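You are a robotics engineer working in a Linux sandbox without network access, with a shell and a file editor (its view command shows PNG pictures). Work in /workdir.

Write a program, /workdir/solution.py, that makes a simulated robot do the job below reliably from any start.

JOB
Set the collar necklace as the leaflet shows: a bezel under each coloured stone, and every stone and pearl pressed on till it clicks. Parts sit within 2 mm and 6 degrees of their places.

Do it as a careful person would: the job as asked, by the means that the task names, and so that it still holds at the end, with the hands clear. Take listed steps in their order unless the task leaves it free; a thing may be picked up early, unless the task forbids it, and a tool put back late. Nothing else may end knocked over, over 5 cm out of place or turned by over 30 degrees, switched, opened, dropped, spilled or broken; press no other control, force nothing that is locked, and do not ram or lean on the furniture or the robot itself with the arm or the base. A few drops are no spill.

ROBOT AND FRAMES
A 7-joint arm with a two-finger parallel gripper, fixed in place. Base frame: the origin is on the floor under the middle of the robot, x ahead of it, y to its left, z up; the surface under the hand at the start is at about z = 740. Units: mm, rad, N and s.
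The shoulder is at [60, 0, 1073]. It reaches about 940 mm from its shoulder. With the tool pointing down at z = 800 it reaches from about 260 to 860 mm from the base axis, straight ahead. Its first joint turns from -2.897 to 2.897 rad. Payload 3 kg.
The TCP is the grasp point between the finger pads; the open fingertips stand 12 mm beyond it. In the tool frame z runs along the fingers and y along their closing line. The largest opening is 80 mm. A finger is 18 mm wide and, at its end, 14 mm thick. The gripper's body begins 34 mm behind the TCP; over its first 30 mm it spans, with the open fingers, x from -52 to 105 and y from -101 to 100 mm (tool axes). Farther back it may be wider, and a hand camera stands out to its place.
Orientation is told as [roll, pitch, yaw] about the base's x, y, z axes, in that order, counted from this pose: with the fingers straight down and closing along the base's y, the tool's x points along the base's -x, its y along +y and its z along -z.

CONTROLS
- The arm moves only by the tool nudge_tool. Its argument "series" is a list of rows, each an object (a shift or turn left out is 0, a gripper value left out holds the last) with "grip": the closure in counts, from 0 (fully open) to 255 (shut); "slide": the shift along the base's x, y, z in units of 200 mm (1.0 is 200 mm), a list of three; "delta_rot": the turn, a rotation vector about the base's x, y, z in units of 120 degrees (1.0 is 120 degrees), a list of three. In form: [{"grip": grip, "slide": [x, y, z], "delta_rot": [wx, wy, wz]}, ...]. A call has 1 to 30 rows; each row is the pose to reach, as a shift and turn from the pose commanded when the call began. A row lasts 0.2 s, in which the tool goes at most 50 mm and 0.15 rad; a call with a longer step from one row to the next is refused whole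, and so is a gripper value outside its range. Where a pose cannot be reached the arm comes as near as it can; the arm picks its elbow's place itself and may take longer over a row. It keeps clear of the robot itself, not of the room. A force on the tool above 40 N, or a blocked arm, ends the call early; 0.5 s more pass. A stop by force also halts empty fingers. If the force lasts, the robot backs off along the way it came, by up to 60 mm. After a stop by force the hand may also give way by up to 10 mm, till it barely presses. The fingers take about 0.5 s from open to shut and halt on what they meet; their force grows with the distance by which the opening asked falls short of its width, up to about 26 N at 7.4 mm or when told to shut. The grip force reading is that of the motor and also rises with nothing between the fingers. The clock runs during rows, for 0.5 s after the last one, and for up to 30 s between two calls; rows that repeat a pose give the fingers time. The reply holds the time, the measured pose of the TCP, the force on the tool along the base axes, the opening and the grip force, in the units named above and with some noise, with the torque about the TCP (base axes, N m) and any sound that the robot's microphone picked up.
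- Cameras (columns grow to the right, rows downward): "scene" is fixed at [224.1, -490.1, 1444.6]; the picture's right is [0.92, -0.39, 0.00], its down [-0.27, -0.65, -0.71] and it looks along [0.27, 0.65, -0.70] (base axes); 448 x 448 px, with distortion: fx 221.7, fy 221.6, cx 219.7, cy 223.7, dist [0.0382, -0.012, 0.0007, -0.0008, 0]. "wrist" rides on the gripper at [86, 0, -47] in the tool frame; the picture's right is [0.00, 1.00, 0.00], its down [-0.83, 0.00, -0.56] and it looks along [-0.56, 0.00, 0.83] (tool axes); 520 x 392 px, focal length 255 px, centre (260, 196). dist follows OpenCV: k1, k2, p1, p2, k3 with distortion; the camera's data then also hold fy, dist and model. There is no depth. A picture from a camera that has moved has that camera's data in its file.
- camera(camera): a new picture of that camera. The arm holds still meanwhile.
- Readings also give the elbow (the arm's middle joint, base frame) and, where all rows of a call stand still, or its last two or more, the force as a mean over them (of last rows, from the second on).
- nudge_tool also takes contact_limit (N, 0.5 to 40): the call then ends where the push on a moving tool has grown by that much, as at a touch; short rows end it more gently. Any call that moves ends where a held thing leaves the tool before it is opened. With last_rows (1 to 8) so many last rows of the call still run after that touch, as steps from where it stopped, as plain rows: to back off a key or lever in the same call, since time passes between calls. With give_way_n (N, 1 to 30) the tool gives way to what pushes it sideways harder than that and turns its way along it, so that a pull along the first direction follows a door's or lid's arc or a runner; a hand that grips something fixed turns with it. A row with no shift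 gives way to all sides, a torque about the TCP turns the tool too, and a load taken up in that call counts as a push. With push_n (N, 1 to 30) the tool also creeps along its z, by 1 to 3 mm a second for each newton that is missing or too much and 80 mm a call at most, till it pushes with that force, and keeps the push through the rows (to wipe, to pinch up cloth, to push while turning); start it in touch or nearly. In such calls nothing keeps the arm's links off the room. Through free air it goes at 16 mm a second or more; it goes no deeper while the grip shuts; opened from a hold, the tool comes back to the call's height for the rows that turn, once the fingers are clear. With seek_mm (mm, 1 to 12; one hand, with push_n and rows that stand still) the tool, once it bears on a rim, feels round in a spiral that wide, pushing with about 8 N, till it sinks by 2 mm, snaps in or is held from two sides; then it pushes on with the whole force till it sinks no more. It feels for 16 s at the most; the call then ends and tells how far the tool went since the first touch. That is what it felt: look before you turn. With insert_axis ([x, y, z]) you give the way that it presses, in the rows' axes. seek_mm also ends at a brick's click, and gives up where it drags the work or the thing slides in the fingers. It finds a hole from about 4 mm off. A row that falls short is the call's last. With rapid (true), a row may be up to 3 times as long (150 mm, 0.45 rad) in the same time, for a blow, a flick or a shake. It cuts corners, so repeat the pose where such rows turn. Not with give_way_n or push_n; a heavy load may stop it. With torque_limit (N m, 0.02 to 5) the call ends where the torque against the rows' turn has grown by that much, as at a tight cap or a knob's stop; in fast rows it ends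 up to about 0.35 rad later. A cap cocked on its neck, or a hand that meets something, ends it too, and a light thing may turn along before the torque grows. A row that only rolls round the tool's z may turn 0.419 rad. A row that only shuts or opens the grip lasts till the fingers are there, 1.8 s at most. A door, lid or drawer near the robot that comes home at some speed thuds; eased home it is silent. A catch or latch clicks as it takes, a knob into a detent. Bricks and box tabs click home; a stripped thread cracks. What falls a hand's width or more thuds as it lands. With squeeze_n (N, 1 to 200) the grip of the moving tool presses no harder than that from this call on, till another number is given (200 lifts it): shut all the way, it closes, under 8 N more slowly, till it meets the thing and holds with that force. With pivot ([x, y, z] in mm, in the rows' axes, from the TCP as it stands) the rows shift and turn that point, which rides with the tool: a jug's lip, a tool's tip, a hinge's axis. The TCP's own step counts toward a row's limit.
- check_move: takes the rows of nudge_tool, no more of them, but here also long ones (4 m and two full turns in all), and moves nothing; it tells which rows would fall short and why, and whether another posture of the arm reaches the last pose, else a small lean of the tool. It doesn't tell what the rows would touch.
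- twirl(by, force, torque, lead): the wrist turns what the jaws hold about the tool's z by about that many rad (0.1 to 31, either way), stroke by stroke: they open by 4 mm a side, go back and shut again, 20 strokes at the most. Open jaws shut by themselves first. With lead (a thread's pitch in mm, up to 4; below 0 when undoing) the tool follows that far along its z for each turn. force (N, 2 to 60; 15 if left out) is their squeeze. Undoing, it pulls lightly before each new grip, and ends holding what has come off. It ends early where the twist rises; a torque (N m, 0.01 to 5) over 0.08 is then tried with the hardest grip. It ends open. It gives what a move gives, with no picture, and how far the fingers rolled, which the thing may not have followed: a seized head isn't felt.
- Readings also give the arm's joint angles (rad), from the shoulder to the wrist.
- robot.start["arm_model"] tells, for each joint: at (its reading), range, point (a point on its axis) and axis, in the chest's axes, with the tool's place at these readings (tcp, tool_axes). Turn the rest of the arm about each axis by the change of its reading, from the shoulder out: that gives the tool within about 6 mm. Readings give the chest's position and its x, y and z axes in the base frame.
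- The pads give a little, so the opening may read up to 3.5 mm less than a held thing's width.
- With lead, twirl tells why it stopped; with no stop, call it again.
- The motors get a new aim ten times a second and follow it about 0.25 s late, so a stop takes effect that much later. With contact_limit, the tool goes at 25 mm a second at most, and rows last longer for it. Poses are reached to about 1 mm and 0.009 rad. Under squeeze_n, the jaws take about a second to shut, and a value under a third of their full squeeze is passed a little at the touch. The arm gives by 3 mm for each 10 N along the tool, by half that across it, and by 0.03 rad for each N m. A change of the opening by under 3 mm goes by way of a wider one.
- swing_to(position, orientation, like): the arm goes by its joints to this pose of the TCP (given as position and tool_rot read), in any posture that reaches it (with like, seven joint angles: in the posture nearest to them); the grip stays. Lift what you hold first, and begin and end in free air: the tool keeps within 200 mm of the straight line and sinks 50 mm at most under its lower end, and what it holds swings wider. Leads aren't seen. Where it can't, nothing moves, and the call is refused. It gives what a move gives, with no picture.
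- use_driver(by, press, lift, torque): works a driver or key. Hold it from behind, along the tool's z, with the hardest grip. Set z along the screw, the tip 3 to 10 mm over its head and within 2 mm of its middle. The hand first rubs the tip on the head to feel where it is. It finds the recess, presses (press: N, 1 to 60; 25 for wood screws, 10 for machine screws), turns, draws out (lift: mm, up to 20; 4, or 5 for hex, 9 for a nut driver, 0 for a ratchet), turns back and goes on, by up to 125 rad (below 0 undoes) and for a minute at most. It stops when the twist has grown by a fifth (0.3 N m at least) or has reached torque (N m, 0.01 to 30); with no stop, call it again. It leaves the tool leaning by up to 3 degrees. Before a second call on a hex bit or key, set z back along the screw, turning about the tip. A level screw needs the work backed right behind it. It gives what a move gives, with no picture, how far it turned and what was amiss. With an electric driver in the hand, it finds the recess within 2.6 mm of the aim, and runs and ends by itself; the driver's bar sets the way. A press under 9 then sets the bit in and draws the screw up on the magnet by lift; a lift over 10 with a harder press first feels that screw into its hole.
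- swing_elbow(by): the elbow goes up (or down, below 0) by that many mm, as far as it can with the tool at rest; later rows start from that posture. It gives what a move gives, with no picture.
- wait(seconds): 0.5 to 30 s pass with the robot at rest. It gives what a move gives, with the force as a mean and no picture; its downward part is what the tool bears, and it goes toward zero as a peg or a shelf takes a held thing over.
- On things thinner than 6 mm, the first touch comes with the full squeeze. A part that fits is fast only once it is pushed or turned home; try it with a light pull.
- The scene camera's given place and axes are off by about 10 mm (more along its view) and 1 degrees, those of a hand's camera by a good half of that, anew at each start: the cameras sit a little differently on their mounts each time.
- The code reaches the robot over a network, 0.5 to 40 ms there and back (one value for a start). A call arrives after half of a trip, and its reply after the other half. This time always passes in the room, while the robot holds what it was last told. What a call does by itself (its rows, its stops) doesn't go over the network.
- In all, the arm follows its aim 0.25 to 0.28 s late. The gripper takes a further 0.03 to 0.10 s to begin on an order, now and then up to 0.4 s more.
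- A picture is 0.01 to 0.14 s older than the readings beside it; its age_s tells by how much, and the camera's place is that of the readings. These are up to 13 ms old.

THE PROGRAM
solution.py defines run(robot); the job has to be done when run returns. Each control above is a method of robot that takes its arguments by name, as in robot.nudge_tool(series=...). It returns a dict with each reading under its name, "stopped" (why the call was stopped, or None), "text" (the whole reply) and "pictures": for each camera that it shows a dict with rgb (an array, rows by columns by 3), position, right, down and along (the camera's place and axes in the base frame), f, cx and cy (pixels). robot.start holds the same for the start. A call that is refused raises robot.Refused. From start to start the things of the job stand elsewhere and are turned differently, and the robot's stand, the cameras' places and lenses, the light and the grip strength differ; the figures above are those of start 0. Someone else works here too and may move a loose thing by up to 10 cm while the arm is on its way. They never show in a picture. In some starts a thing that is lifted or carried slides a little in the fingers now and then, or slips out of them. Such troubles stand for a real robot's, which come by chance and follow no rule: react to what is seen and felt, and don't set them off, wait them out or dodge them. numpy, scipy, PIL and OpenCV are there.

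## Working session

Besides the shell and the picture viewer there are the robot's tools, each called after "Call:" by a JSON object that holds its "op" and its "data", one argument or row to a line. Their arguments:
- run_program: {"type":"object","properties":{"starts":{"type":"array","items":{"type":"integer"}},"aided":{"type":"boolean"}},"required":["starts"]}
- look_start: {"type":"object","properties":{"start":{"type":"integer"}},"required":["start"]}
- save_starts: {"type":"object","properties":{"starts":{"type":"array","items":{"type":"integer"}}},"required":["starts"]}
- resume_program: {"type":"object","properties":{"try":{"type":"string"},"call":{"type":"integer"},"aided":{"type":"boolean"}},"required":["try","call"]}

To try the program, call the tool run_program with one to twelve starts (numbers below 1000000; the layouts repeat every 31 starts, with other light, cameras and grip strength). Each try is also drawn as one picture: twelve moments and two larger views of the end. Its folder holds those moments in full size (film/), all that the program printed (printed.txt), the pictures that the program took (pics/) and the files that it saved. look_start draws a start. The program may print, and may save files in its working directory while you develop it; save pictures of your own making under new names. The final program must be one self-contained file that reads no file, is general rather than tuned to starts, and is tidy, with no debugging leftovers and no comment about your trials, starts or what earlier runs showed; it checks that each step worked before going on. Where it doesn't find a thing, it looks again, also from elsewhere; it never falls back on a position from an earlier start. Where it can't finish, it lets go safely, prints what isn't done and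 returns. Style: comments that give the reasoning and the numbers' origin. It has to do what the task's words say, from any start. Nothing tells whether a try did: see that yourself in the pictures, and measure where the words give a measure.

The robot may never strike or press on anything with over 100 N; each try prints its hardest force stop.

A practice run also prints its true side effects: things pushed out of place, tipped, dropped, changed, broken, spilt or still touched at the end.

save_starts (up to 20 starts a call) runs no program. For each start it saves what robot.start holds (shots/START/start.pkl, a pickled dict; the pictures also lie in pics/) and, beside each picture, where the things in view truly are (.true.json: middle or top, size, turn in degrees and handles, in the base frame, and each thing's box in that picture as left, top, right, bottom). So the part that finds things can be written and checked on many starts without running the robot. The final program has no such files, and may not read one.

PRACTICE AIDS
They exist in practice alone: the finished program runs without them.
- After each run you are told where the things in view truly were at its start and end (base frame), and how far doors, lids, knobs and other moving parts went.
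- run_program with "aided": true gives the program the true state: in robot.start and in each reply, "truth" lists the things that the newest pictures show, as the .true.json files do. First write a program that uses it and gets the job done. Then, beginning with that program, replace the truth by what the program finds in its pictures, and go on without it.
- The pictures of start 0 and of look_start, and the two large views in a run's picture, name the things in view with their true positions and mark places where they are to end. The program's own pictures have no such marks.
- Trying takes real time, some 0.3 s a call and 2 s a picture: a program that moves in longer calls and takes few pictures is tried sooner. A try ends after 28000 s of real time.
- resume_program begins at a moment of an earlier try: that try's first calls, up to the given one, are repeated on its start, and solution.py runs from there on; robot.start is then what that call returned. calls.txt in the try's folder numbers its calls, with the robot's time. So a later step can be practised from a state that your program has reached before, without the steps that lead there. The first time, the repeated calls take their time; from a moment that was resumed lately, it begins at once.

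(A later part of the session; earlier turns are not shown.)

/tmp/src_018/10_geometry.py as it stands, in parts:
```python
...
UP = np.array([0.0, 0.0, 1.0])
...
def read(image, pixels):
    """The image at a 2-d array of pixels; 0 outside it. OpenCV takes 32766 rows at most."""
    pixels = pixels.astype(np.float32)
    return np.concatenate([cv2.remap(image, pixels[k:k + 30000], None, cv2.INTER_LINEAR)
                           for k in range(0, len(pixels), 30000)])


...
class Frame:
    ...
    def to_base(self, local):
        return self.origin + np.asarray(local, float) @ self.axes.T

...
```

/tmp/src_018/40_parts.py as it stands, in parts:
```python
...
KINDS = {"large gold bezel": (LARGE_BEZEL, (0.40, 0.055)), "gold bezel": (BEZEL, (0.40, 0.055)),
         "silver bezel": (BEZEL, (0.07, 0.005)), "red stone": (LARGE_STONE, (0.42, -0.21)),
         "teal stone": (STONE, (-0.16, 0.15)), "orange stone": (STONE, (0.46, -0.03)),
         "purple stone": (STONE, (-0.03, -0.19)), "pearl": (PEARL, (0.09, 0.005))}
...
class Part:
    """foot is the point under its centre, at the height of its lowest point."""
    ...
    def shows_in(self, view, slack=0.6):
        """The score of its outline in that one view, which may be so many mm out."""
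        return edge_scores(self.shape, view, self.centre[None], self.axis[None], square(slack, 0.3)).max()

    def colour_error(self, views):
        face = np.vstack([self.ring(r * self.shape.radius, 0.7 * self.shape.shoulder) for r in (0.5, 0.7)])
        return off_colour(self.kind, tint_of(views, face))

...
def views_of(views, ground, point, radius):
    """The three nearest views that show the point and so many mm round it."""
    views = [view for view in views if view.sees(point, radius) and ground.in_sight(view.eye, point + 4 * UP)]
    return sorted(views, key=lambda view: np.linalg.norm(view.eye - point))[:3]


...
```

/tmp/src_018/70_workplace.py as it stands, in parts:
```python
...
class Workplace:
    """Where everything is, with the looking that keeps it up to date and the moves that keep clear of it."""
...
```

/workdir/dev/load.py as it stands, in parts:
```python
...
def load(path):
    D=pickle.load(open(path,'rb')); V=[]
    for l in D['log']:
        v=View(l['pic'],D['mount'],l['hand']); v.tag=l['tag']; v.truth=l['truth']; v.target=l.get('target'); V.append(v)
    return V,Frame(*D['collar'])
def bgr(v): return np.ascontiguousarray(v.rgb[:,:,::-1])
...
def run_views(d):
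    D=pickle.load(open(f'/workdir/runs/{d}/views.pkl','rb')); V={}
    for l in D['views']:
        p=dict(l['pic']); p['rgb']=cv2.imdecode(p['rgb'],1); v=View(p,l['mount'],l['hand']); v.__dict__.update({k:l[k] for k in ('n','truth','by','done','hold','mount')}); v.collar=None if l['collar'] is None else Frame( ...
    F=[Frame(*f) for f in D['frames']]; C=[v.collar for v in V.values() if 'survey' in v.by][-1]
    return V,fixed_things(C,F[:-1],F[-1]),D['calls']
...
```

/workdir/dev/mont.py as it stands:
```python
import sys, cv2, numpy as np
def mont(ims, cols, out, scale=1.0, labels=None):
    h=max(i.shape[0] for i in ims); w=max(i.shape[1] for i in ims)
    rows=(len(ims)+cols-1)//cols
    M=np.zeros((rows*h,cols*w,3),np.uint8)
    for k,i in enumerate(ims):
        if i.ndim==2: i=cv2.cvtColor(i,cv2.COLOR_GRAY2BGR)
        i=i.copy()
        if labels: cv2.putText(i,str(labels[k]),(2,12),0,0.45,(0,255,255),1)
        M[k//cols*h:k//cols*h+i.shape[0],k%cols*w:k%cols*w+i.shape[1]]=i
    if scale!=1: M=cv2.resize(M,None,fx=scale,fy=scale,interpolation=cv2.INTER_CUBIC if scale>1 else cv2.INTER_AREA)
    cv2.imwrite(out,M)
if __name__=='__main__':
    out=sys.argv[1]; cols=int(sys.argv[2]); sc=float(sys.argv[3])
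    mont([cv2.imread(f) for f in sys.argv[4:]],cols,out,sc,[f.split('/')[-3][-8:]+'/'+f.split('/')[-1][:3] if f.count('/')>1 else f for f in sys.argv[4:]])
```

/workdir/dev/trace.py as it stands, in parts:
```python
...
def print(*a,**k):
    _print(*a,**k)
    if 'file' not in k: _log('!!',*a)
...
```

Call:
{"op": "run_program", "data": {
  "starts": [101],
  "aided": true
}}

```text
start 101: the program ran to its end; ended at 38 s after 16 calls; force stops 0; side effects: none; picture: runs/020_start101/film.png
truly, at the start (base frame, mm): bezel middle [638.0, -59.0, 750.0], turned -55.0 degrees; bezel middle [721.0, -64.0, 750.0], turned 113.0 degrees; bezel middle [711.0, 378.0, 748.0], turned 162.0 degrees; large bezel middle [709.0, -267.0, 747.0], turned 77.0 degrees; bezel middle [682.0, -320.0, 744.0], turned 173.0 degrees; bezel middle [775.0, 422.0, 744.0], turned -46.0 degrees; bezel middle [532.0, -204.0, 750.0], turned 163.0 degrees; snap stone middle [467.0, 391.0, 749.0], turned -81.0 degrees; snap stone middle [687.0, 492.0, 755.0], turned -21.0 degrees; snap stone middle [547.0, 449.0, 755.0], turned -113.0 degrees; large snap stone middle [558.0, -319.0, 749.0], turned 63.0 degrees; snap stone middle [649.0, -128.0, 755.0], turned 93.0 degrees; snap stone middle [727.0, 540.0, 749.0], turned -164.0 degrees; snap stone middle [481.0, -125.0, 749.0], turned -96.0 degrees; snap pearl middle [478.0, -75.0, 747.0], turned 36.0 degrees; snap pearl middle [567.0, 332.0, 753.0], turned -32.0 degrees
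truly, at the end (base frame, mm): bezel middle [638.0, -59.0, 750.0], turned -55.0 degrees; bezel middle [721.0, -64.0, 750.0], turned 113.0 degrees; bezel middle [711.0, 378.0, 748.0], turned 162.0 degrees; large bezel middle [709.0, -267.0, 747.0], turned 77.0 degrees; bezel middle [682.0, -320.0, 744.0], turned 173.0 degrees; bezel middle [775.0, 422.0, 744.0], turned -46.0 degrees; bezel middle [532.0, -204.0, 750.0], turned 163.0 degrees; snap stone middle [467.0, 391.0, 749.0], turned -81.0 degrees; snap stone middle [687.0, 492.0, 755.0], turned -21.0 degrees; snap stone middle [547.0, 449.0, 755.0], turned -113.0 degrees; large snap stone middle [558.0, -319.0, 749.0], turned 63.0 degrees; snap stone middle [649.0, -128.0, 755.0], turned 93.0 degrees; snap stone middle [727.0, 540.0, 749.0], turned -164.0 degrees; snap stone middle [481.0, -125.0, 749.0], turned -96.0 degrees; snap pearl middle [478.0, -75.0, 747.0], turned 36.0 degrees; snap pearl middle [567.0, 332.0, 753.0], turned -32.0 degrees
99]
wrist_force: [-0.2, -0.5, -0.7]
ft_torque: [-0.01, -0.03, -0.01]
grip_width: 80.0
grasp_force: 0.0
joint angles: [-0.789, -0.127, 0.087, 2.189, -0.044, 1.332, -0.19]
elbow: [96.0, -23.9, 1397.3]
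chest position: [0.1, -0.1, 1073.0]
chest axes: [[1.0, 0.0, 0.0], [0.0, 1.0, 0.0], [0.0, 0.0, 1.0]]
down 10 16.4 [400.5, -298.8, 1057.6] [-0.002, 0.256, -0.499] [-0.787, -0.12, 0.086, 2.204, -0.044, 1.307, -0.188] [98.2, -27.7, 1397.5] None
mid 19.7 [507.1, 99.8, 1067.9] [-0.002, 0.0, 0.22] [-0.319, -0.302, 0.511, 2.365, 0.166, 1.047, -0.133] [50.0, 47.1, 1394.7] None
too far round 25.1 [509.1, 100.8, 1067.0] [-0.002, 0.004, -2.595] [-1.314, -1.112, 1.189, 2.276, 0.986, 1.538, 2.066] [65.0, 281.0, 1239.4] None
t: 25.1
position: [509.1, 100.8, 1067.0]
tool_rot: [-0.002, 0.004, -2.595]
wrist_force: [-0.3, -0.7, 0.6]
ft_torque: [-0.02, 0.03, 0.0]
grip_width: 80.0
grasp_force: 0.2
joint angles: [-1.314, -1.112, 1.189, 2.276, 0.986, 1.538, 2.066]
elbow: [65.0, 281.0, 1239.4]
joints allow a turn about the tool's z of: [0.0, -6.283]
chest position: [0.1, -0.1, 1073.0]
chest axes: [[1.0, 0.0, 0.0], [0.0, 1.0, 0.0], [0.0, 0.0, 1.0]]
dict_keys(['stopped', 'text', 't', 'position', 'tool_rot', 'wrist_force', 'ft_torque', 'grip_width', 'grasp_force', 'joint angles', 'elbow', "joints allow a turn about the tool's z of", 'chest position', 'chest axes', 'truth', 'pictures'])
back 29.4 [509.3, 101.4, 1067.6] [0.002, 0.003, 0.005] [-0.998, -0.595, 1.093, 2.327, 0.569, 1.185, -0.23] [42.3, 161.6, 1356.2] None
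resync 30.1 [509.2, 101.5, 1066.5] [-0.005, -0.002, -0.007] [-0.998, -0.604, 1.094, 2.332, 0.572, 1.178, -0.218] [41.9, 164.5, 1353.7] None
too far 33.8 [451.0, 658.6, 1100.5] [-0.005, -0.005, -0.007] [-1.819, -1.107, 2.016, 0.503, 0.963, 1.78, 0.867] [206.5, 272.0, 1183.5] None
t: 33.8
position: [451.0, 658.6, 1100.5]
tool_rot: [-0.005, -0.005, -0.007]
wrist_force: [-0.2, -0.1, -0.8]
ft_torque: [0.02, 0.05, -0.03]
grip_width: 80.0
grasp_force: 0.1
joint angles: [-1.819, -1.107, 2.016, 0.503, 0.963, 1.78, 0.867]
elbow: [206.5, 272.0, 1183.5]
out of reach, approached as far as the arm can: row 14 (row 14: the arm is stretched; short by 5.0 mm and 0.0 rad)
joints allow a turn about the tool's z of: [1.222, -4.538]
chest position: [0.2, -0.1, 1073.0]
chest axes: [[1.0, -0.0001, -0.0001], [0.0001, 1.0, 0.0], [0.0001, 0.0, 1.0]]
back to 450,400,1100 37.9 [451.2, 113.0, 1100.5] [-0.005, -0.002, -0.007] [-0.82, -0.803, 0.913, 2.416, 0.62, 1.339, -0.243] [-21.8, 187.9, 1326.0] None
```

```bash
cd /workdir; head -48 runs/020_start101/printed.txt | cut -c1-250
```

```text
start 0.0 [376.6, 90.8, 1056.9] [0.0, 0.0, 0.002] [0.888, -0.806, -0.564, 2.723, -0.431, 1.176, 0.651] [-18.0, -166.1, 1342.3] None
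overlook 1.3 [506.6, 99.9, 1067.6] [0.0, 0.26, 0.221] [1.178, -0.183, -0.915, 2.162, -0.131, 1.356, 0.113] [117.4, -34.8, 1392.4] None
out 2.6 [577.0, 113.4, 920.3] [-0.002, 0.349, -0.005] [0.997, 0.483, -0.873, 1.979, 0.429, 1.241, -0.099] [219.5, 128.7, 1328.2] None
elbow up 4.0 [576.4, 113.5, 920.8] [-0.002, 0.347, -0.003] [0.583, 0.349, -0.412, 1.997, 0.209, 1.178, 0.058] [228.8, 70.9, 1345.0] None
t: 4.0
position: [576.4, 113.5, 920.8]
tool_rot: [-0.002, 0.347, -0.003]
wrist_force: [0.2, -0.7, 0.5]
ft_torque: [-0.02, 0.0, 0.04]
grip_width: 80.0
grasp_force: 0.1
joint angles: [0.583, 0.349, -0.412, 1.997, 0.209, 1.178, 0.058]
elbow: [228.8, 70.9, 1345.0]
out of reach, approached as far as the arm can: row 1
chest position: [0.1, -0.1, 1073.0]
chest axes: [[1.0, 0.0, 0.0], [0.0, 1.0, 0.0], [0.0, 0.0, 1.0]]
down 10 4.7 [577.0, 113.9, 910.7] [-0.002, 0.345, -0.003] [0.579, 0.367, -0.408, 2.002, 0.22, 1.157, 0.051] [231.5, 74.7, 1338.9] None
overlook 6.0 [510.1, 99.3, 1065.6] [-0.004, 0.257, 0.214] [0.625, -0.108, -0.394, 2.159, -0.04, 1.34, 0.037] [114.5, -2.0, 1392.2] None
left 8.9 [298.2, 400.4, 1066.8] [0.002, 0.262, 0.899] [0.963, -0.084, 0.056, 2.14, 0.038, 1.346, 0.108] [88.6, 48.1, 1394.6] None
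right 13.2 [400.7, -296.8, 1065.8] [-0.005, 0.258, -0.499] [0.286, -0.222, -0.929, 2.189, -0.215, 1.354, -0.035] [59.4, -69.9, 1392.8] None
swing 15.7 [400.7, -298.9, 1066.7] [0.0, 0.256, -0.499] [-0.789, -0.127, 0.087, 2.189, -0.044, 1.332, -0.19] [96.0, -23.9, 1397.3] None
[-0.7166224517154424, 0.0, 0.0, 2.189, 0.0, 1.2, -0.21662245171544248] t: 15.7
position: [400.7, -298.9, 1066.7]
tool_rot: [0.0, 0.256, -0.499]
wrist_force: [-0.2, -0.5, -0.7]
ft_torque: [-0.01, -0.03, -0.01]
grip_width: 80.0
grasp_force: 0.0
joint angles: [-0.789, -0.127, 0.087, 2.189, -0.044, 1.332, -0.19]
elbow: [96.0, -23.9, 1397.3]
chest position: [0.1, -0.1, 1073.0]
chest axes: [[1.0, 0.0, 0.0], [0.0, 1.0, 0.0], [0.0, 0.0, 1.0]]
down 10 16.4 [400.5, -298.8, 1057.6] [-0.002, 0.256, -0.499] [-0.787, -0.12, 0.086, 2.204, -0.044, 1.307, -0.188] [98.2, -27.7, 1397.5] None
mid 19.7 [507.1, 99.8, 1067.9] [-0.002, 0.0, 0.22] [-0.319, -0.302, 0.511, 2.365, 0.166, 1.047, -0.133] [50.0, 47.1, 1394.7] None
too far round 25.1 [509.1, 100.8, 1067.0] [-0.002, 0.004, -2.595] [-1.314, -1.112, 1.189, 2.276, 0.986, 1.538, 2.066] [65.0, 281.0, 1239.4] None
t: 25.1
position: [509.1, 100.8, 1067.0]
tool_rot: [-0.002, 0.004, -2.595]
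wrist_force: [-0.3, -0.7, 0.6]
ft_torque: [-0.02, 0.03, 0.0]
grip_width: 80.0
grasp_force: 0.2
joint angles: [-1.314, -1.112, 1.189, 2.276, 0.986, 1.538, 2.066]
elbow: [65.0, 281.0, 1239.4]
joints allow a turn about the tool's z of: [0.0, -6.283]
chest position: [0.1, -0.1, 1073.0]
chest axes: [[1.0, 0.0, 0.0], [0.0, 1.0, 0.0], [0.0, 0.0, 1.0]]
dict_keys(['stopped', 'text', 't', 'position', 'tool_rot', 'wrist_force', 'ft_torque', 'grip_width', 'grasp_force', 'joint angles', 'elbow', "joints allow a turn about the tool's z of", 'chest position', 'chest axes', 'truth', 'pictures'])
```

```bash
cd /workdir; grep -n "inspect\|==\|survey" runs/019_start101/log.txt | sed -n 1,34p | cut -c1-230; for r in runs/018_* runs/019_*; do echo $r surveys $(grep -c "] survey" $r/log.txt) troubles $(grep -c '!!' $r/log.txt); done
```

```text
5:[  34   37.5] survey 18 cpu 15
24:[  34   37.5] == large gold bezel 3
25:[  36   52.8]   inspect [69.1, -382.4, 6.7] 150 1 cpu 0.5 [('silver bezel', 0.9, 6), ('large gold bezel', 0.81, 14)]
35:[  47   66.7] == large gold bezel 3
36:[  49   69.5]   inspect [29.0, -325.0, 9.5] 150 1 cpu 0.4 [('large gold bezel', 0.91, 3)]
53:[  66   87.9] == gold bezel 1
54:[  68   90.8]   inspect [80.2, -179.5, 9.5] 150 1 cpu 0.4 [('gold bezel', 0.85, 2)]
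68:[  82  106.4] == gold bezel 5
69:[  84  111.7]   inspect [133.8, 306.6, 3.7] 150 1 cpu 0.5 [('gold bezel', 0.97, 2)]
78:[  94  127.5] == gold bezel 5
79:[  96  129.5]   inspect [27.8, 310.0, 9.5] 150 1 cpu 0.4 [('gold bezel', 0.8, 5), ('pearl', 0.88, 1), ('silver bezel', 0.57, 23)]
95:[ 112  147.7] == silver bezel 0
96:[ 114  150.7]   inspect [72.3, 263.6, 8.4] 150 1 cpu 0.4 [('silver bezel', 0.62, 18)]
105:[ 124  163.2] == silver bezel 0
106:[ 126  165.2]   inspect [28.4, 264.8, 9.5] 150 1 cpu 0.3 [('silver bezel', 1.05, 3)]
122:[ 142  183.2] == silver bezel 2
123:[ 144  186.2]   inspect [-2.3, -172.7, 9.7] 150 1 cpu 0.4 [('silver bezel', 0.91, 2)]
136:[ 157  202.5] == silver bezel 4
137:[ 159  206.1]   inspect [-107.8, -319.7, 10.1] 150 1 cpu 0.4 [('silver bezel', 1.05, 1)]
152:[ 174  223.7] == silver bezel 6
153:[ 176  227.4]   inspect [42.6, -433.3, 4.9] 150 1 cpu 0.4 [('silver bezel', 0.7, 1)]
171:[ 194  247.4] == red stone 3
172:[ 196  251.3]   inspect [-83.1, -434.6, 9.0] 150 1 cpu 0.4 [('red stone', 0.51, 1)]
191:[ 215  273.6] == teal stone 2
192:[ 217  276.7]   inspect [-92.7, 334.4, 14.7] 150 1 cpu 0.5 [('pearl', 0.94, 1), ('teal stone', 0.76, 1)]
207:[ 232  295.0] == teal stone 4
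289:[ 319  415.3] survey 10 cpu 37
300:[ 321  447.0]   inspect [8.4, -244.7, 14.5] 150 1 cpu 0.3 [('teal stone', 0.68, 2)]
319:[ 340  467.4] == orange stone 1
332:[ 352  482.6]   inspect [48.9, 374.9, 14.7] 150 0 cpu 0.1 [('orange stone', 0.77, 1), ('orange stone', 0.75, 4)]
347:[ 365  501.2]   inspect [48.9, 374.9, 0.0] 250 0 cpu 0.1 [('pearl', 0.93, 0), ('orange stone', 0.77, 1), ('orange stone', 0.75, 4)]
348:[ 365  501.2] == orange stone 1
365:[ 381  528.2]   inspect [88.6, 421.3, 9.1] 150 0 cpu 0.4 [('orange stone', 0.77, 1), ('orange stone', 0.75, 4)]
380:[ 394  549.1]   inspect [88.6, 421.3, 0.0] 250 0 cpu 0.1 [('pearl', 0.93, 0), ('orange stone', 0.77, 1), ('orange stone', 0.75, 4)]
runs/018_start32 surveys 3 troubles 1
runs/018_start62 surveys 1 troubles 2
runs/018_start63 surveys 2 troubles 1
runs/018_start64 surveys 2 troubles 1
runs/018_start65 surveys 1 troubles 1
runs/018_start66 surveys 1 troubles 1
runs/018_start68 surveys 1 troubles 2
runs/018_start71 surveys 3 troubles 1
runs/018_start72 surveys 1 troubles 1
runs/018_start73 surveys 4 troubles 1
runs/018_start75 surveys 1 troubles 1
runs/018_start77 surveys 5 troubles 2
runs/019_start100 surveys 2 troubles 1
runs/019_start101 surveys 5 troubles 139
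runs/019_start102 surveys 1 troubles 1
runs/019_start104 surveys 1 troubles 2
runs/019_start106 surveys 1 troubles 1
runs/019_start107 surveys 1 troubles 2
runs/019_start93 surveys 1 troubles 1
runs/019_start95 surveys 3 troubles 2
runs/019_start96 surveys 1 troubles 1
runs/019_start97 surveys 1 troubles 1
runs/019_start98 surveys 2 troubles 2
runs/019_start99 surveys 1 troubles 1
```

```bash
cd /workdir; cat dev/load.py; cat dev/sub.py
```

```text
import os,pickle,glob,time,sys
sys.path.insert(0,'/workdir/dev')
from mont import mont
for _f in sorted(glob.glob('/workdir/src/*.py')): exec(compile(open(_f).read(),_f,'exec'))
np.set_printoptions(suppress=True,linewidth=170)
def load(path):
    D=pickle.load(open(path,'rb')); V=[]
    for l in D['log']:
        v=View(l['pic'],D['mount'],l['hand']); v.tag=l['tag']; v.truth=l['truth']; v.target=l.get('target'); V.append(v)
    return V,Frame(*D['collar'])
def bgr(v): return np.ascontiguousarray(v.rgb[:,:,::-1])
def data(s):
    p,mount,c=pickle.load(open('/workdir/dev/'+os.environ.get('CAL','cal.pkl'),'rb'))[s]
    V,_=load('/workdir/'+p)
    for v in V: v.set_mount(mount)
    return V,Frame(*c)
STARTS=(0,1,2,3,4,5,6,7,8,9,12,14,15)
def true_parts(V):
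    P={}
    for v in V:
        for t in v.truth:
            if 'snap' in t['name'] or 'bezel' in t['name']: P[tuple(t['centre'])]=t
    return list(P.values())
def run_views(d):
    D=pickle.load(open(f'/workdir/runs/{d}/views.pkl','rb')); V={}
    for l in D['views']:
        p=dict(l['pic']); p['rgb']=cv2.imdecode(p['rgb'],1); v=View(p,l['mount'],l['hand']); v.__dict__.update({k:l[k] for k in ('n','truth','by','done','hold','mount')}); v.collar=None if l['collar'] is None else Frame(*l['collar']); V[l['n']]=v
    F=[Frame(*f) for f in D['frames']]; C=[v.collar for v in V.values() if 'survey' in v.by][-1]
    return V,fixed_things(C,F[:-1],F[-1]),D['calls']
def crop(v,c,half=45,k=3): return cv2.resize(cv2.getRectSubPix(bgr(v),(2*half,2*half),tuple(map(float,v.project(np.array(c,float))))),None,fx=k,fy=k,interpolation=cv2.INTER_CUBIC)
import os; os.chdir('/workdir')
def sub(f,a,b):
    import glob
    f=f if '/' in f else glob.glob(f'src/{f}*')[0]
    s=open(f).read(); assert s.count(a)==1,(f,a,s.count(a)); open(f,'w').write(s.replace(a,b))
```

```bash
cd /workdir; python3 - <<'E'
import re,glob
for f in sorted(glob.glob('runs/01[89]*/log.txt')):
    L=open(f).read().split('\n'); S=[i for i,l in enumerate(L) if '] survey' in l]
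    if len(S)<2: continue
    def parts(i):
        o=[]
        for l in L[i+1:]:
            m=re.match(r'\[.*?\]      (\w[\w ]+) (\[.*?\]) tilt (\d+) sc ([\d.]+)',l)
            if not m: break
            o.append((m[1],eval(m[2]),int(m[3]),float(m[4])))
        return o
    print(f.split('/')[1])
    for k,i in enumerate(S[1:4]):
        step=[l for l in L[:i] if '] == ' in l][-1]; kind=step.split('== ')[1].rsplit(' ',1)[0]
        print('   ',step,'| before',[p[1:] for p in parts(S[k]) if p[0]==kind],'| now',[p[1:] for p in parts(i) if p[0]==kind])
E
```

```text
018_start32
    [ 161  247.6] == red stone 3 | before [] | now [([-176.2, -366.1, 9.3], 1, 0.42)]
    [ 383  617.8] == pearl 10 | before [([11.9, -182.1, 12.8], 2, 0.62), ([-116.2, 430.6, 6.5], 0, 0.54), ([-146.8, 331.4, 7.4], 89, 0.34), ([-155.9, 215.0, 6.9], 4, 0.34)] | now [([10.2, -182.7, 12.9], 3, 0.48)]
018_start63
    [ 154  231.2] == silver bezel 6 | before [([-174.4, -292.1, 4.8], 6, 0.79), ([-157.1, 284.3, 7.3], 17, 0.6), ([-27.8, -436.0, 3.7], 1, 0.58), ([100.5, -353.9, 4.1], 3, 0.46)] | now [([100.2, -354.7, 3.5], 0, 0.61)]
018_start64
    [ 269  397.3] == orange stone 5 | before [([39.3, 293.0, 14.7], 1, 0.73), ([13.3, 160.5, 11.1], 18, 0.6)] | now [([-38.3, 231.3, 14.7], 1, 0.72)]
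018_start71
    [ 159  233.1] == silver bezel 6 | before [([-129.1, 169.0, 8.9], 25, 0.61), ([-50.6, -246.6, 10.0], 2, 0.59), ([40.0, -363.3, 9.5], 0, 0.37), ([128.2, -404.6, 3.7], 1, 0.34)] | now [([40.2, -364.2, 10.1], 3, 0.33)]
    [ 237  371.0] == teal stone 4 | before [([-13.5, 433.8, 8.7], 1, 0.46), ([9.9, -216.1, 14.7], 1, 0.46)] | now [([9.4, -216.4, 15.1], 4, 0.33)]
018_start73
    [ 109  162.9] == silver bezel 2 | before [([-109.8, 305.7, 9.7], 1, 0.56), ([11.1, -367.8, 9.7], 1, 0.41), ([127.8, -432.3, 3.7], 1, 0.23)] | now [([126.7, -434.5, 3.7], 1, 0.55), ([9.1, -368.1, 9.8], 1, 0.44)]
    [ 168  271.0] == silver bezel 6 | before [([126.7, -434.5, 3.7], 1, 0.55), ([9.1, -368.1, 9.8], 1, 0.44)] | now [([100.4, -172.8, 4.2], 3, 0.28)]
    [ 388  604.4] == pearl 9 | before [([-128.9, 434.8, 8.2], 16, 0.64), ([123.8, 280.0, 6.5], 0, 0.45), ([-50.5, -216.4, 12.7], 2, 0.4)] | now [([-128.8, 434.8, 6.7], 1, 0.45), ([-177.8, 141.6, 6.7], 1, 0.42)]
018_start77
    [ 177  255.7] == silver bezel 6 | before [([-174.5, 354.4, 4.0], 2, 0.69), ([-41.0, -437.1, 3.7], 1, 0.63), ([33.2, -166.1, 8.5], 23, 0.46), ([132.3, -347.3, 3.8], 1, 0.44)] | now [([32.6, -166.0, 7.9], 20, 0.41)]
    [ 270  414.5] == teal stone 4 | before [([14.4, -283.1, 14.7], 1, 0.63), ([8.8, 209.5, 15.0], 3, 0.47)] | now [([16.3, -282.5, 14.9], 2, 0.52)]
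    [ 496  770.5] == pearl 10 | before [([73.2, 202.3, 6.5], 0, 0.55), ([90.9, 342.5, 6.5], 0, 0.51), ([53.6, 157.5, 7.4], 90, 0.42)] | now []
019_start100
    [ 363  458.6] == pearl 10 | before [([55.6, 327.4, 12.7], 1, 0.89), ([-46.2, 186.8, 12.7], 1, 0.86), ([104.6, -26.0, 6.5], 0, 0.67), ([67.6, -384.1, 7.5], 92, 0.48)] | now [([64.3, -387.1, 8.2], 82, 0.56)]
019_start101
    [ 232  295.0] == teal stone 4 | before [([9.7, -243.0, 14.5], 0, 0.7), ([-91.9, 334.6, 14.7], 1, 0.69)] | now [([8.4, -244.7, 14.5], 0, 0.72)]
    [ 423  605.6] == orange stone 1 | before [([49.3, 375.5, 14.7], 1, 0.77), ([89.0, 421.8, 9.1], 4, 0.75)] | now []
    [ 553  790.7] == orange stone 1 | before [] | now []
019_start95
    [ 139  193.9] == silver bezel 4 | before [([-156.3, -381.7, 9.5], 0, 0.6), ([-171.5, -160.2, 5.8], 10, 0.38), ([123.3, 353.8, 4.0], 2, 0.29), ([124.9, -439.3, 4.0], 2, 0.26)] | now [([-156.4, -381.3, 6.2], 12, 1.17), ([-171.9, -160.3, 4.1], 3, 0.57)]
    [ 382  535.4] == pearl 10 | before [([-10.4, -281.1, 12.9], 4, 0.53), ([-130.8, 426.7, 6.7], 2, 0.53), ([-125.9, 186.1, 13.0], 4, 0.42), ([-125.0, 336.6, 13.1], 5, 0.41)] | now [([-123.3, 338.7, 12.9], 3, 0.66)]
019_start98
    [ 441  600.8] == pearl 10 | before [([-4.3, 250.9, 12.7], 1, 0.8), ([32.9, 141.3, 4.7], 166, 0.78), ([-114.4, 426.9, 6.5], 0, 0.75), ([-167.3, -285.0, 7.8], 11, 0.51)] | now [([31.4, 142.2, 9.4], 26, 0.45)]
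```

```bash
cd /workdir; cat > /tmp/stale.py <<'E'
exec(open('/workdir/dev/load.py').read())
import re
R={0.6:([],[]),1.5:([],[]),2.4:([],[])}
for r in ['018_start32','018_start63','018_start71','018_start73','018_start77','019_start101','019_start95','019_start96','019_start99','019_start104']:
    V,bench,_=run_views(r); L=open(f'runs/{r}/log.txt').read().split('\n'); i=[k for k,l in enumerate(L) if '] survey' in l][0]
    C=[v.collar for v in V.values() if 'survey' in v.by][0]; P=[]
    for l in L[i+1:]:
        m=re.match(r'\[.*?\]      (\w[\w ]+) (\[.*?\]) tilt (\d+) sc ([\d.]+).*d=(\[.*?\])',l)
        if not m: break
        if int(m[3])<8:
            c=C.to_base(eval(m[2])); P.append(Part(m[1],c-UP*KINDS[m[1]][0].height/2))
    for v in V.values():
        if 'inspect' not in v.by: continue
        T=np.array([t['centre'] for t in v.truth if 'snap' in t['name'] or 'bezel' in t['name']]).reshape(-1,3)
        if len(v.truth)>=16: continue
        for p in P:
            if views_of([v],bench,p.centre,12):
                d=np.linalg.norm(T-p.centre,axis=1).min() if len(T) else 99
                if d<4 or d>25:
                    for s in R: R[s][int(d>25)].append(p.shows_in(v,s))
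for s,(a,b) in R.items():
    a,b=np.array(a),np.array(b); print(s,'there',len(a),'lost',(a<.12).sum(),(a<.08).sum(),(a<.04).sum(),'| gone',len(b),'kept',(b>=.12).sum(),(b>=.08).sum(),(b>=.04).sum())
V,bench,_=run_views('019_start104'); vs=list(V.values())[-2:]
class A: pass
W=Workplace(A()); W.collar=vs[-1].collar; ims=[]
for k,s in STEPS[7:]:
    seat=W.seat(k,s); print(k,s,[round(seat.shows_in(v),2) for v in vs],[round(seat.shows_in(v,1.5),2) for v in vs],round(seat.colour_error(vs),2))
cv2.imwrite('view/last104.png',np.hstack([bgr(v) for v in vs]))
E
python3 /tmp/stale.py
```

```text
0.6 there 131 lost 12 9 4 | gone 92 kept 0 0 0
1.5 there 131 lost 2 1 0 | gone 92 kept 0 0 0
2.4 there 131 lost 1 1 0 | gone 92 kept 0 0 0
red stone 3 [np.float64(0.12), np.float64(0.26)] [np.float64(0.22), np.float64(0.26)] 0.22
teal stone 2 [np.float64(0.23), np.float64(0.23)] [np.float64(0.23), np.float64(0.23)] 0.0
teal stone 4 [np.float64(0.15), np.float64(0.6)] [np.float64(0.28), np.float64(0.6)] 0.0
orange stone 1 [np.float64(0.56), np.float64(0.36)] [np.float64(0.56), np.float64(0.36)] 0.0
orange stone 5 [np.float64(0.32), np.float64(0.44)] [np.float64(0.46), np.float64(0.44)] 0.0
purple stone 0 [np.float64(0.37), np.float64(0.43)] [np.float64(0.37), np.float64(0.43)] 0.01
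purple stone 6 [np.float64(0.5), np.float64(0.42)] [np.float64(0.5), np.float64(0.46)] 0.1
pearl 7 [np.float64(0.83), np.float64(0.73)] [np.float64(0.83), np.float64(0.73)] 0.0
pearl 8 [np.float64(0.76), np.float64(0.62)] [np.float64(0.76), np.float64(0.62)] 0.0
pearl 9 [np.float64(0.78), np.float64(0.58)] [np.float64(0.78), np.float64(0.58)] 0.0
pearl 10 [np.float64(0.81), np.float64(0.78)] [np.float64(0.85), np.float64(0.8)] 0.0
```

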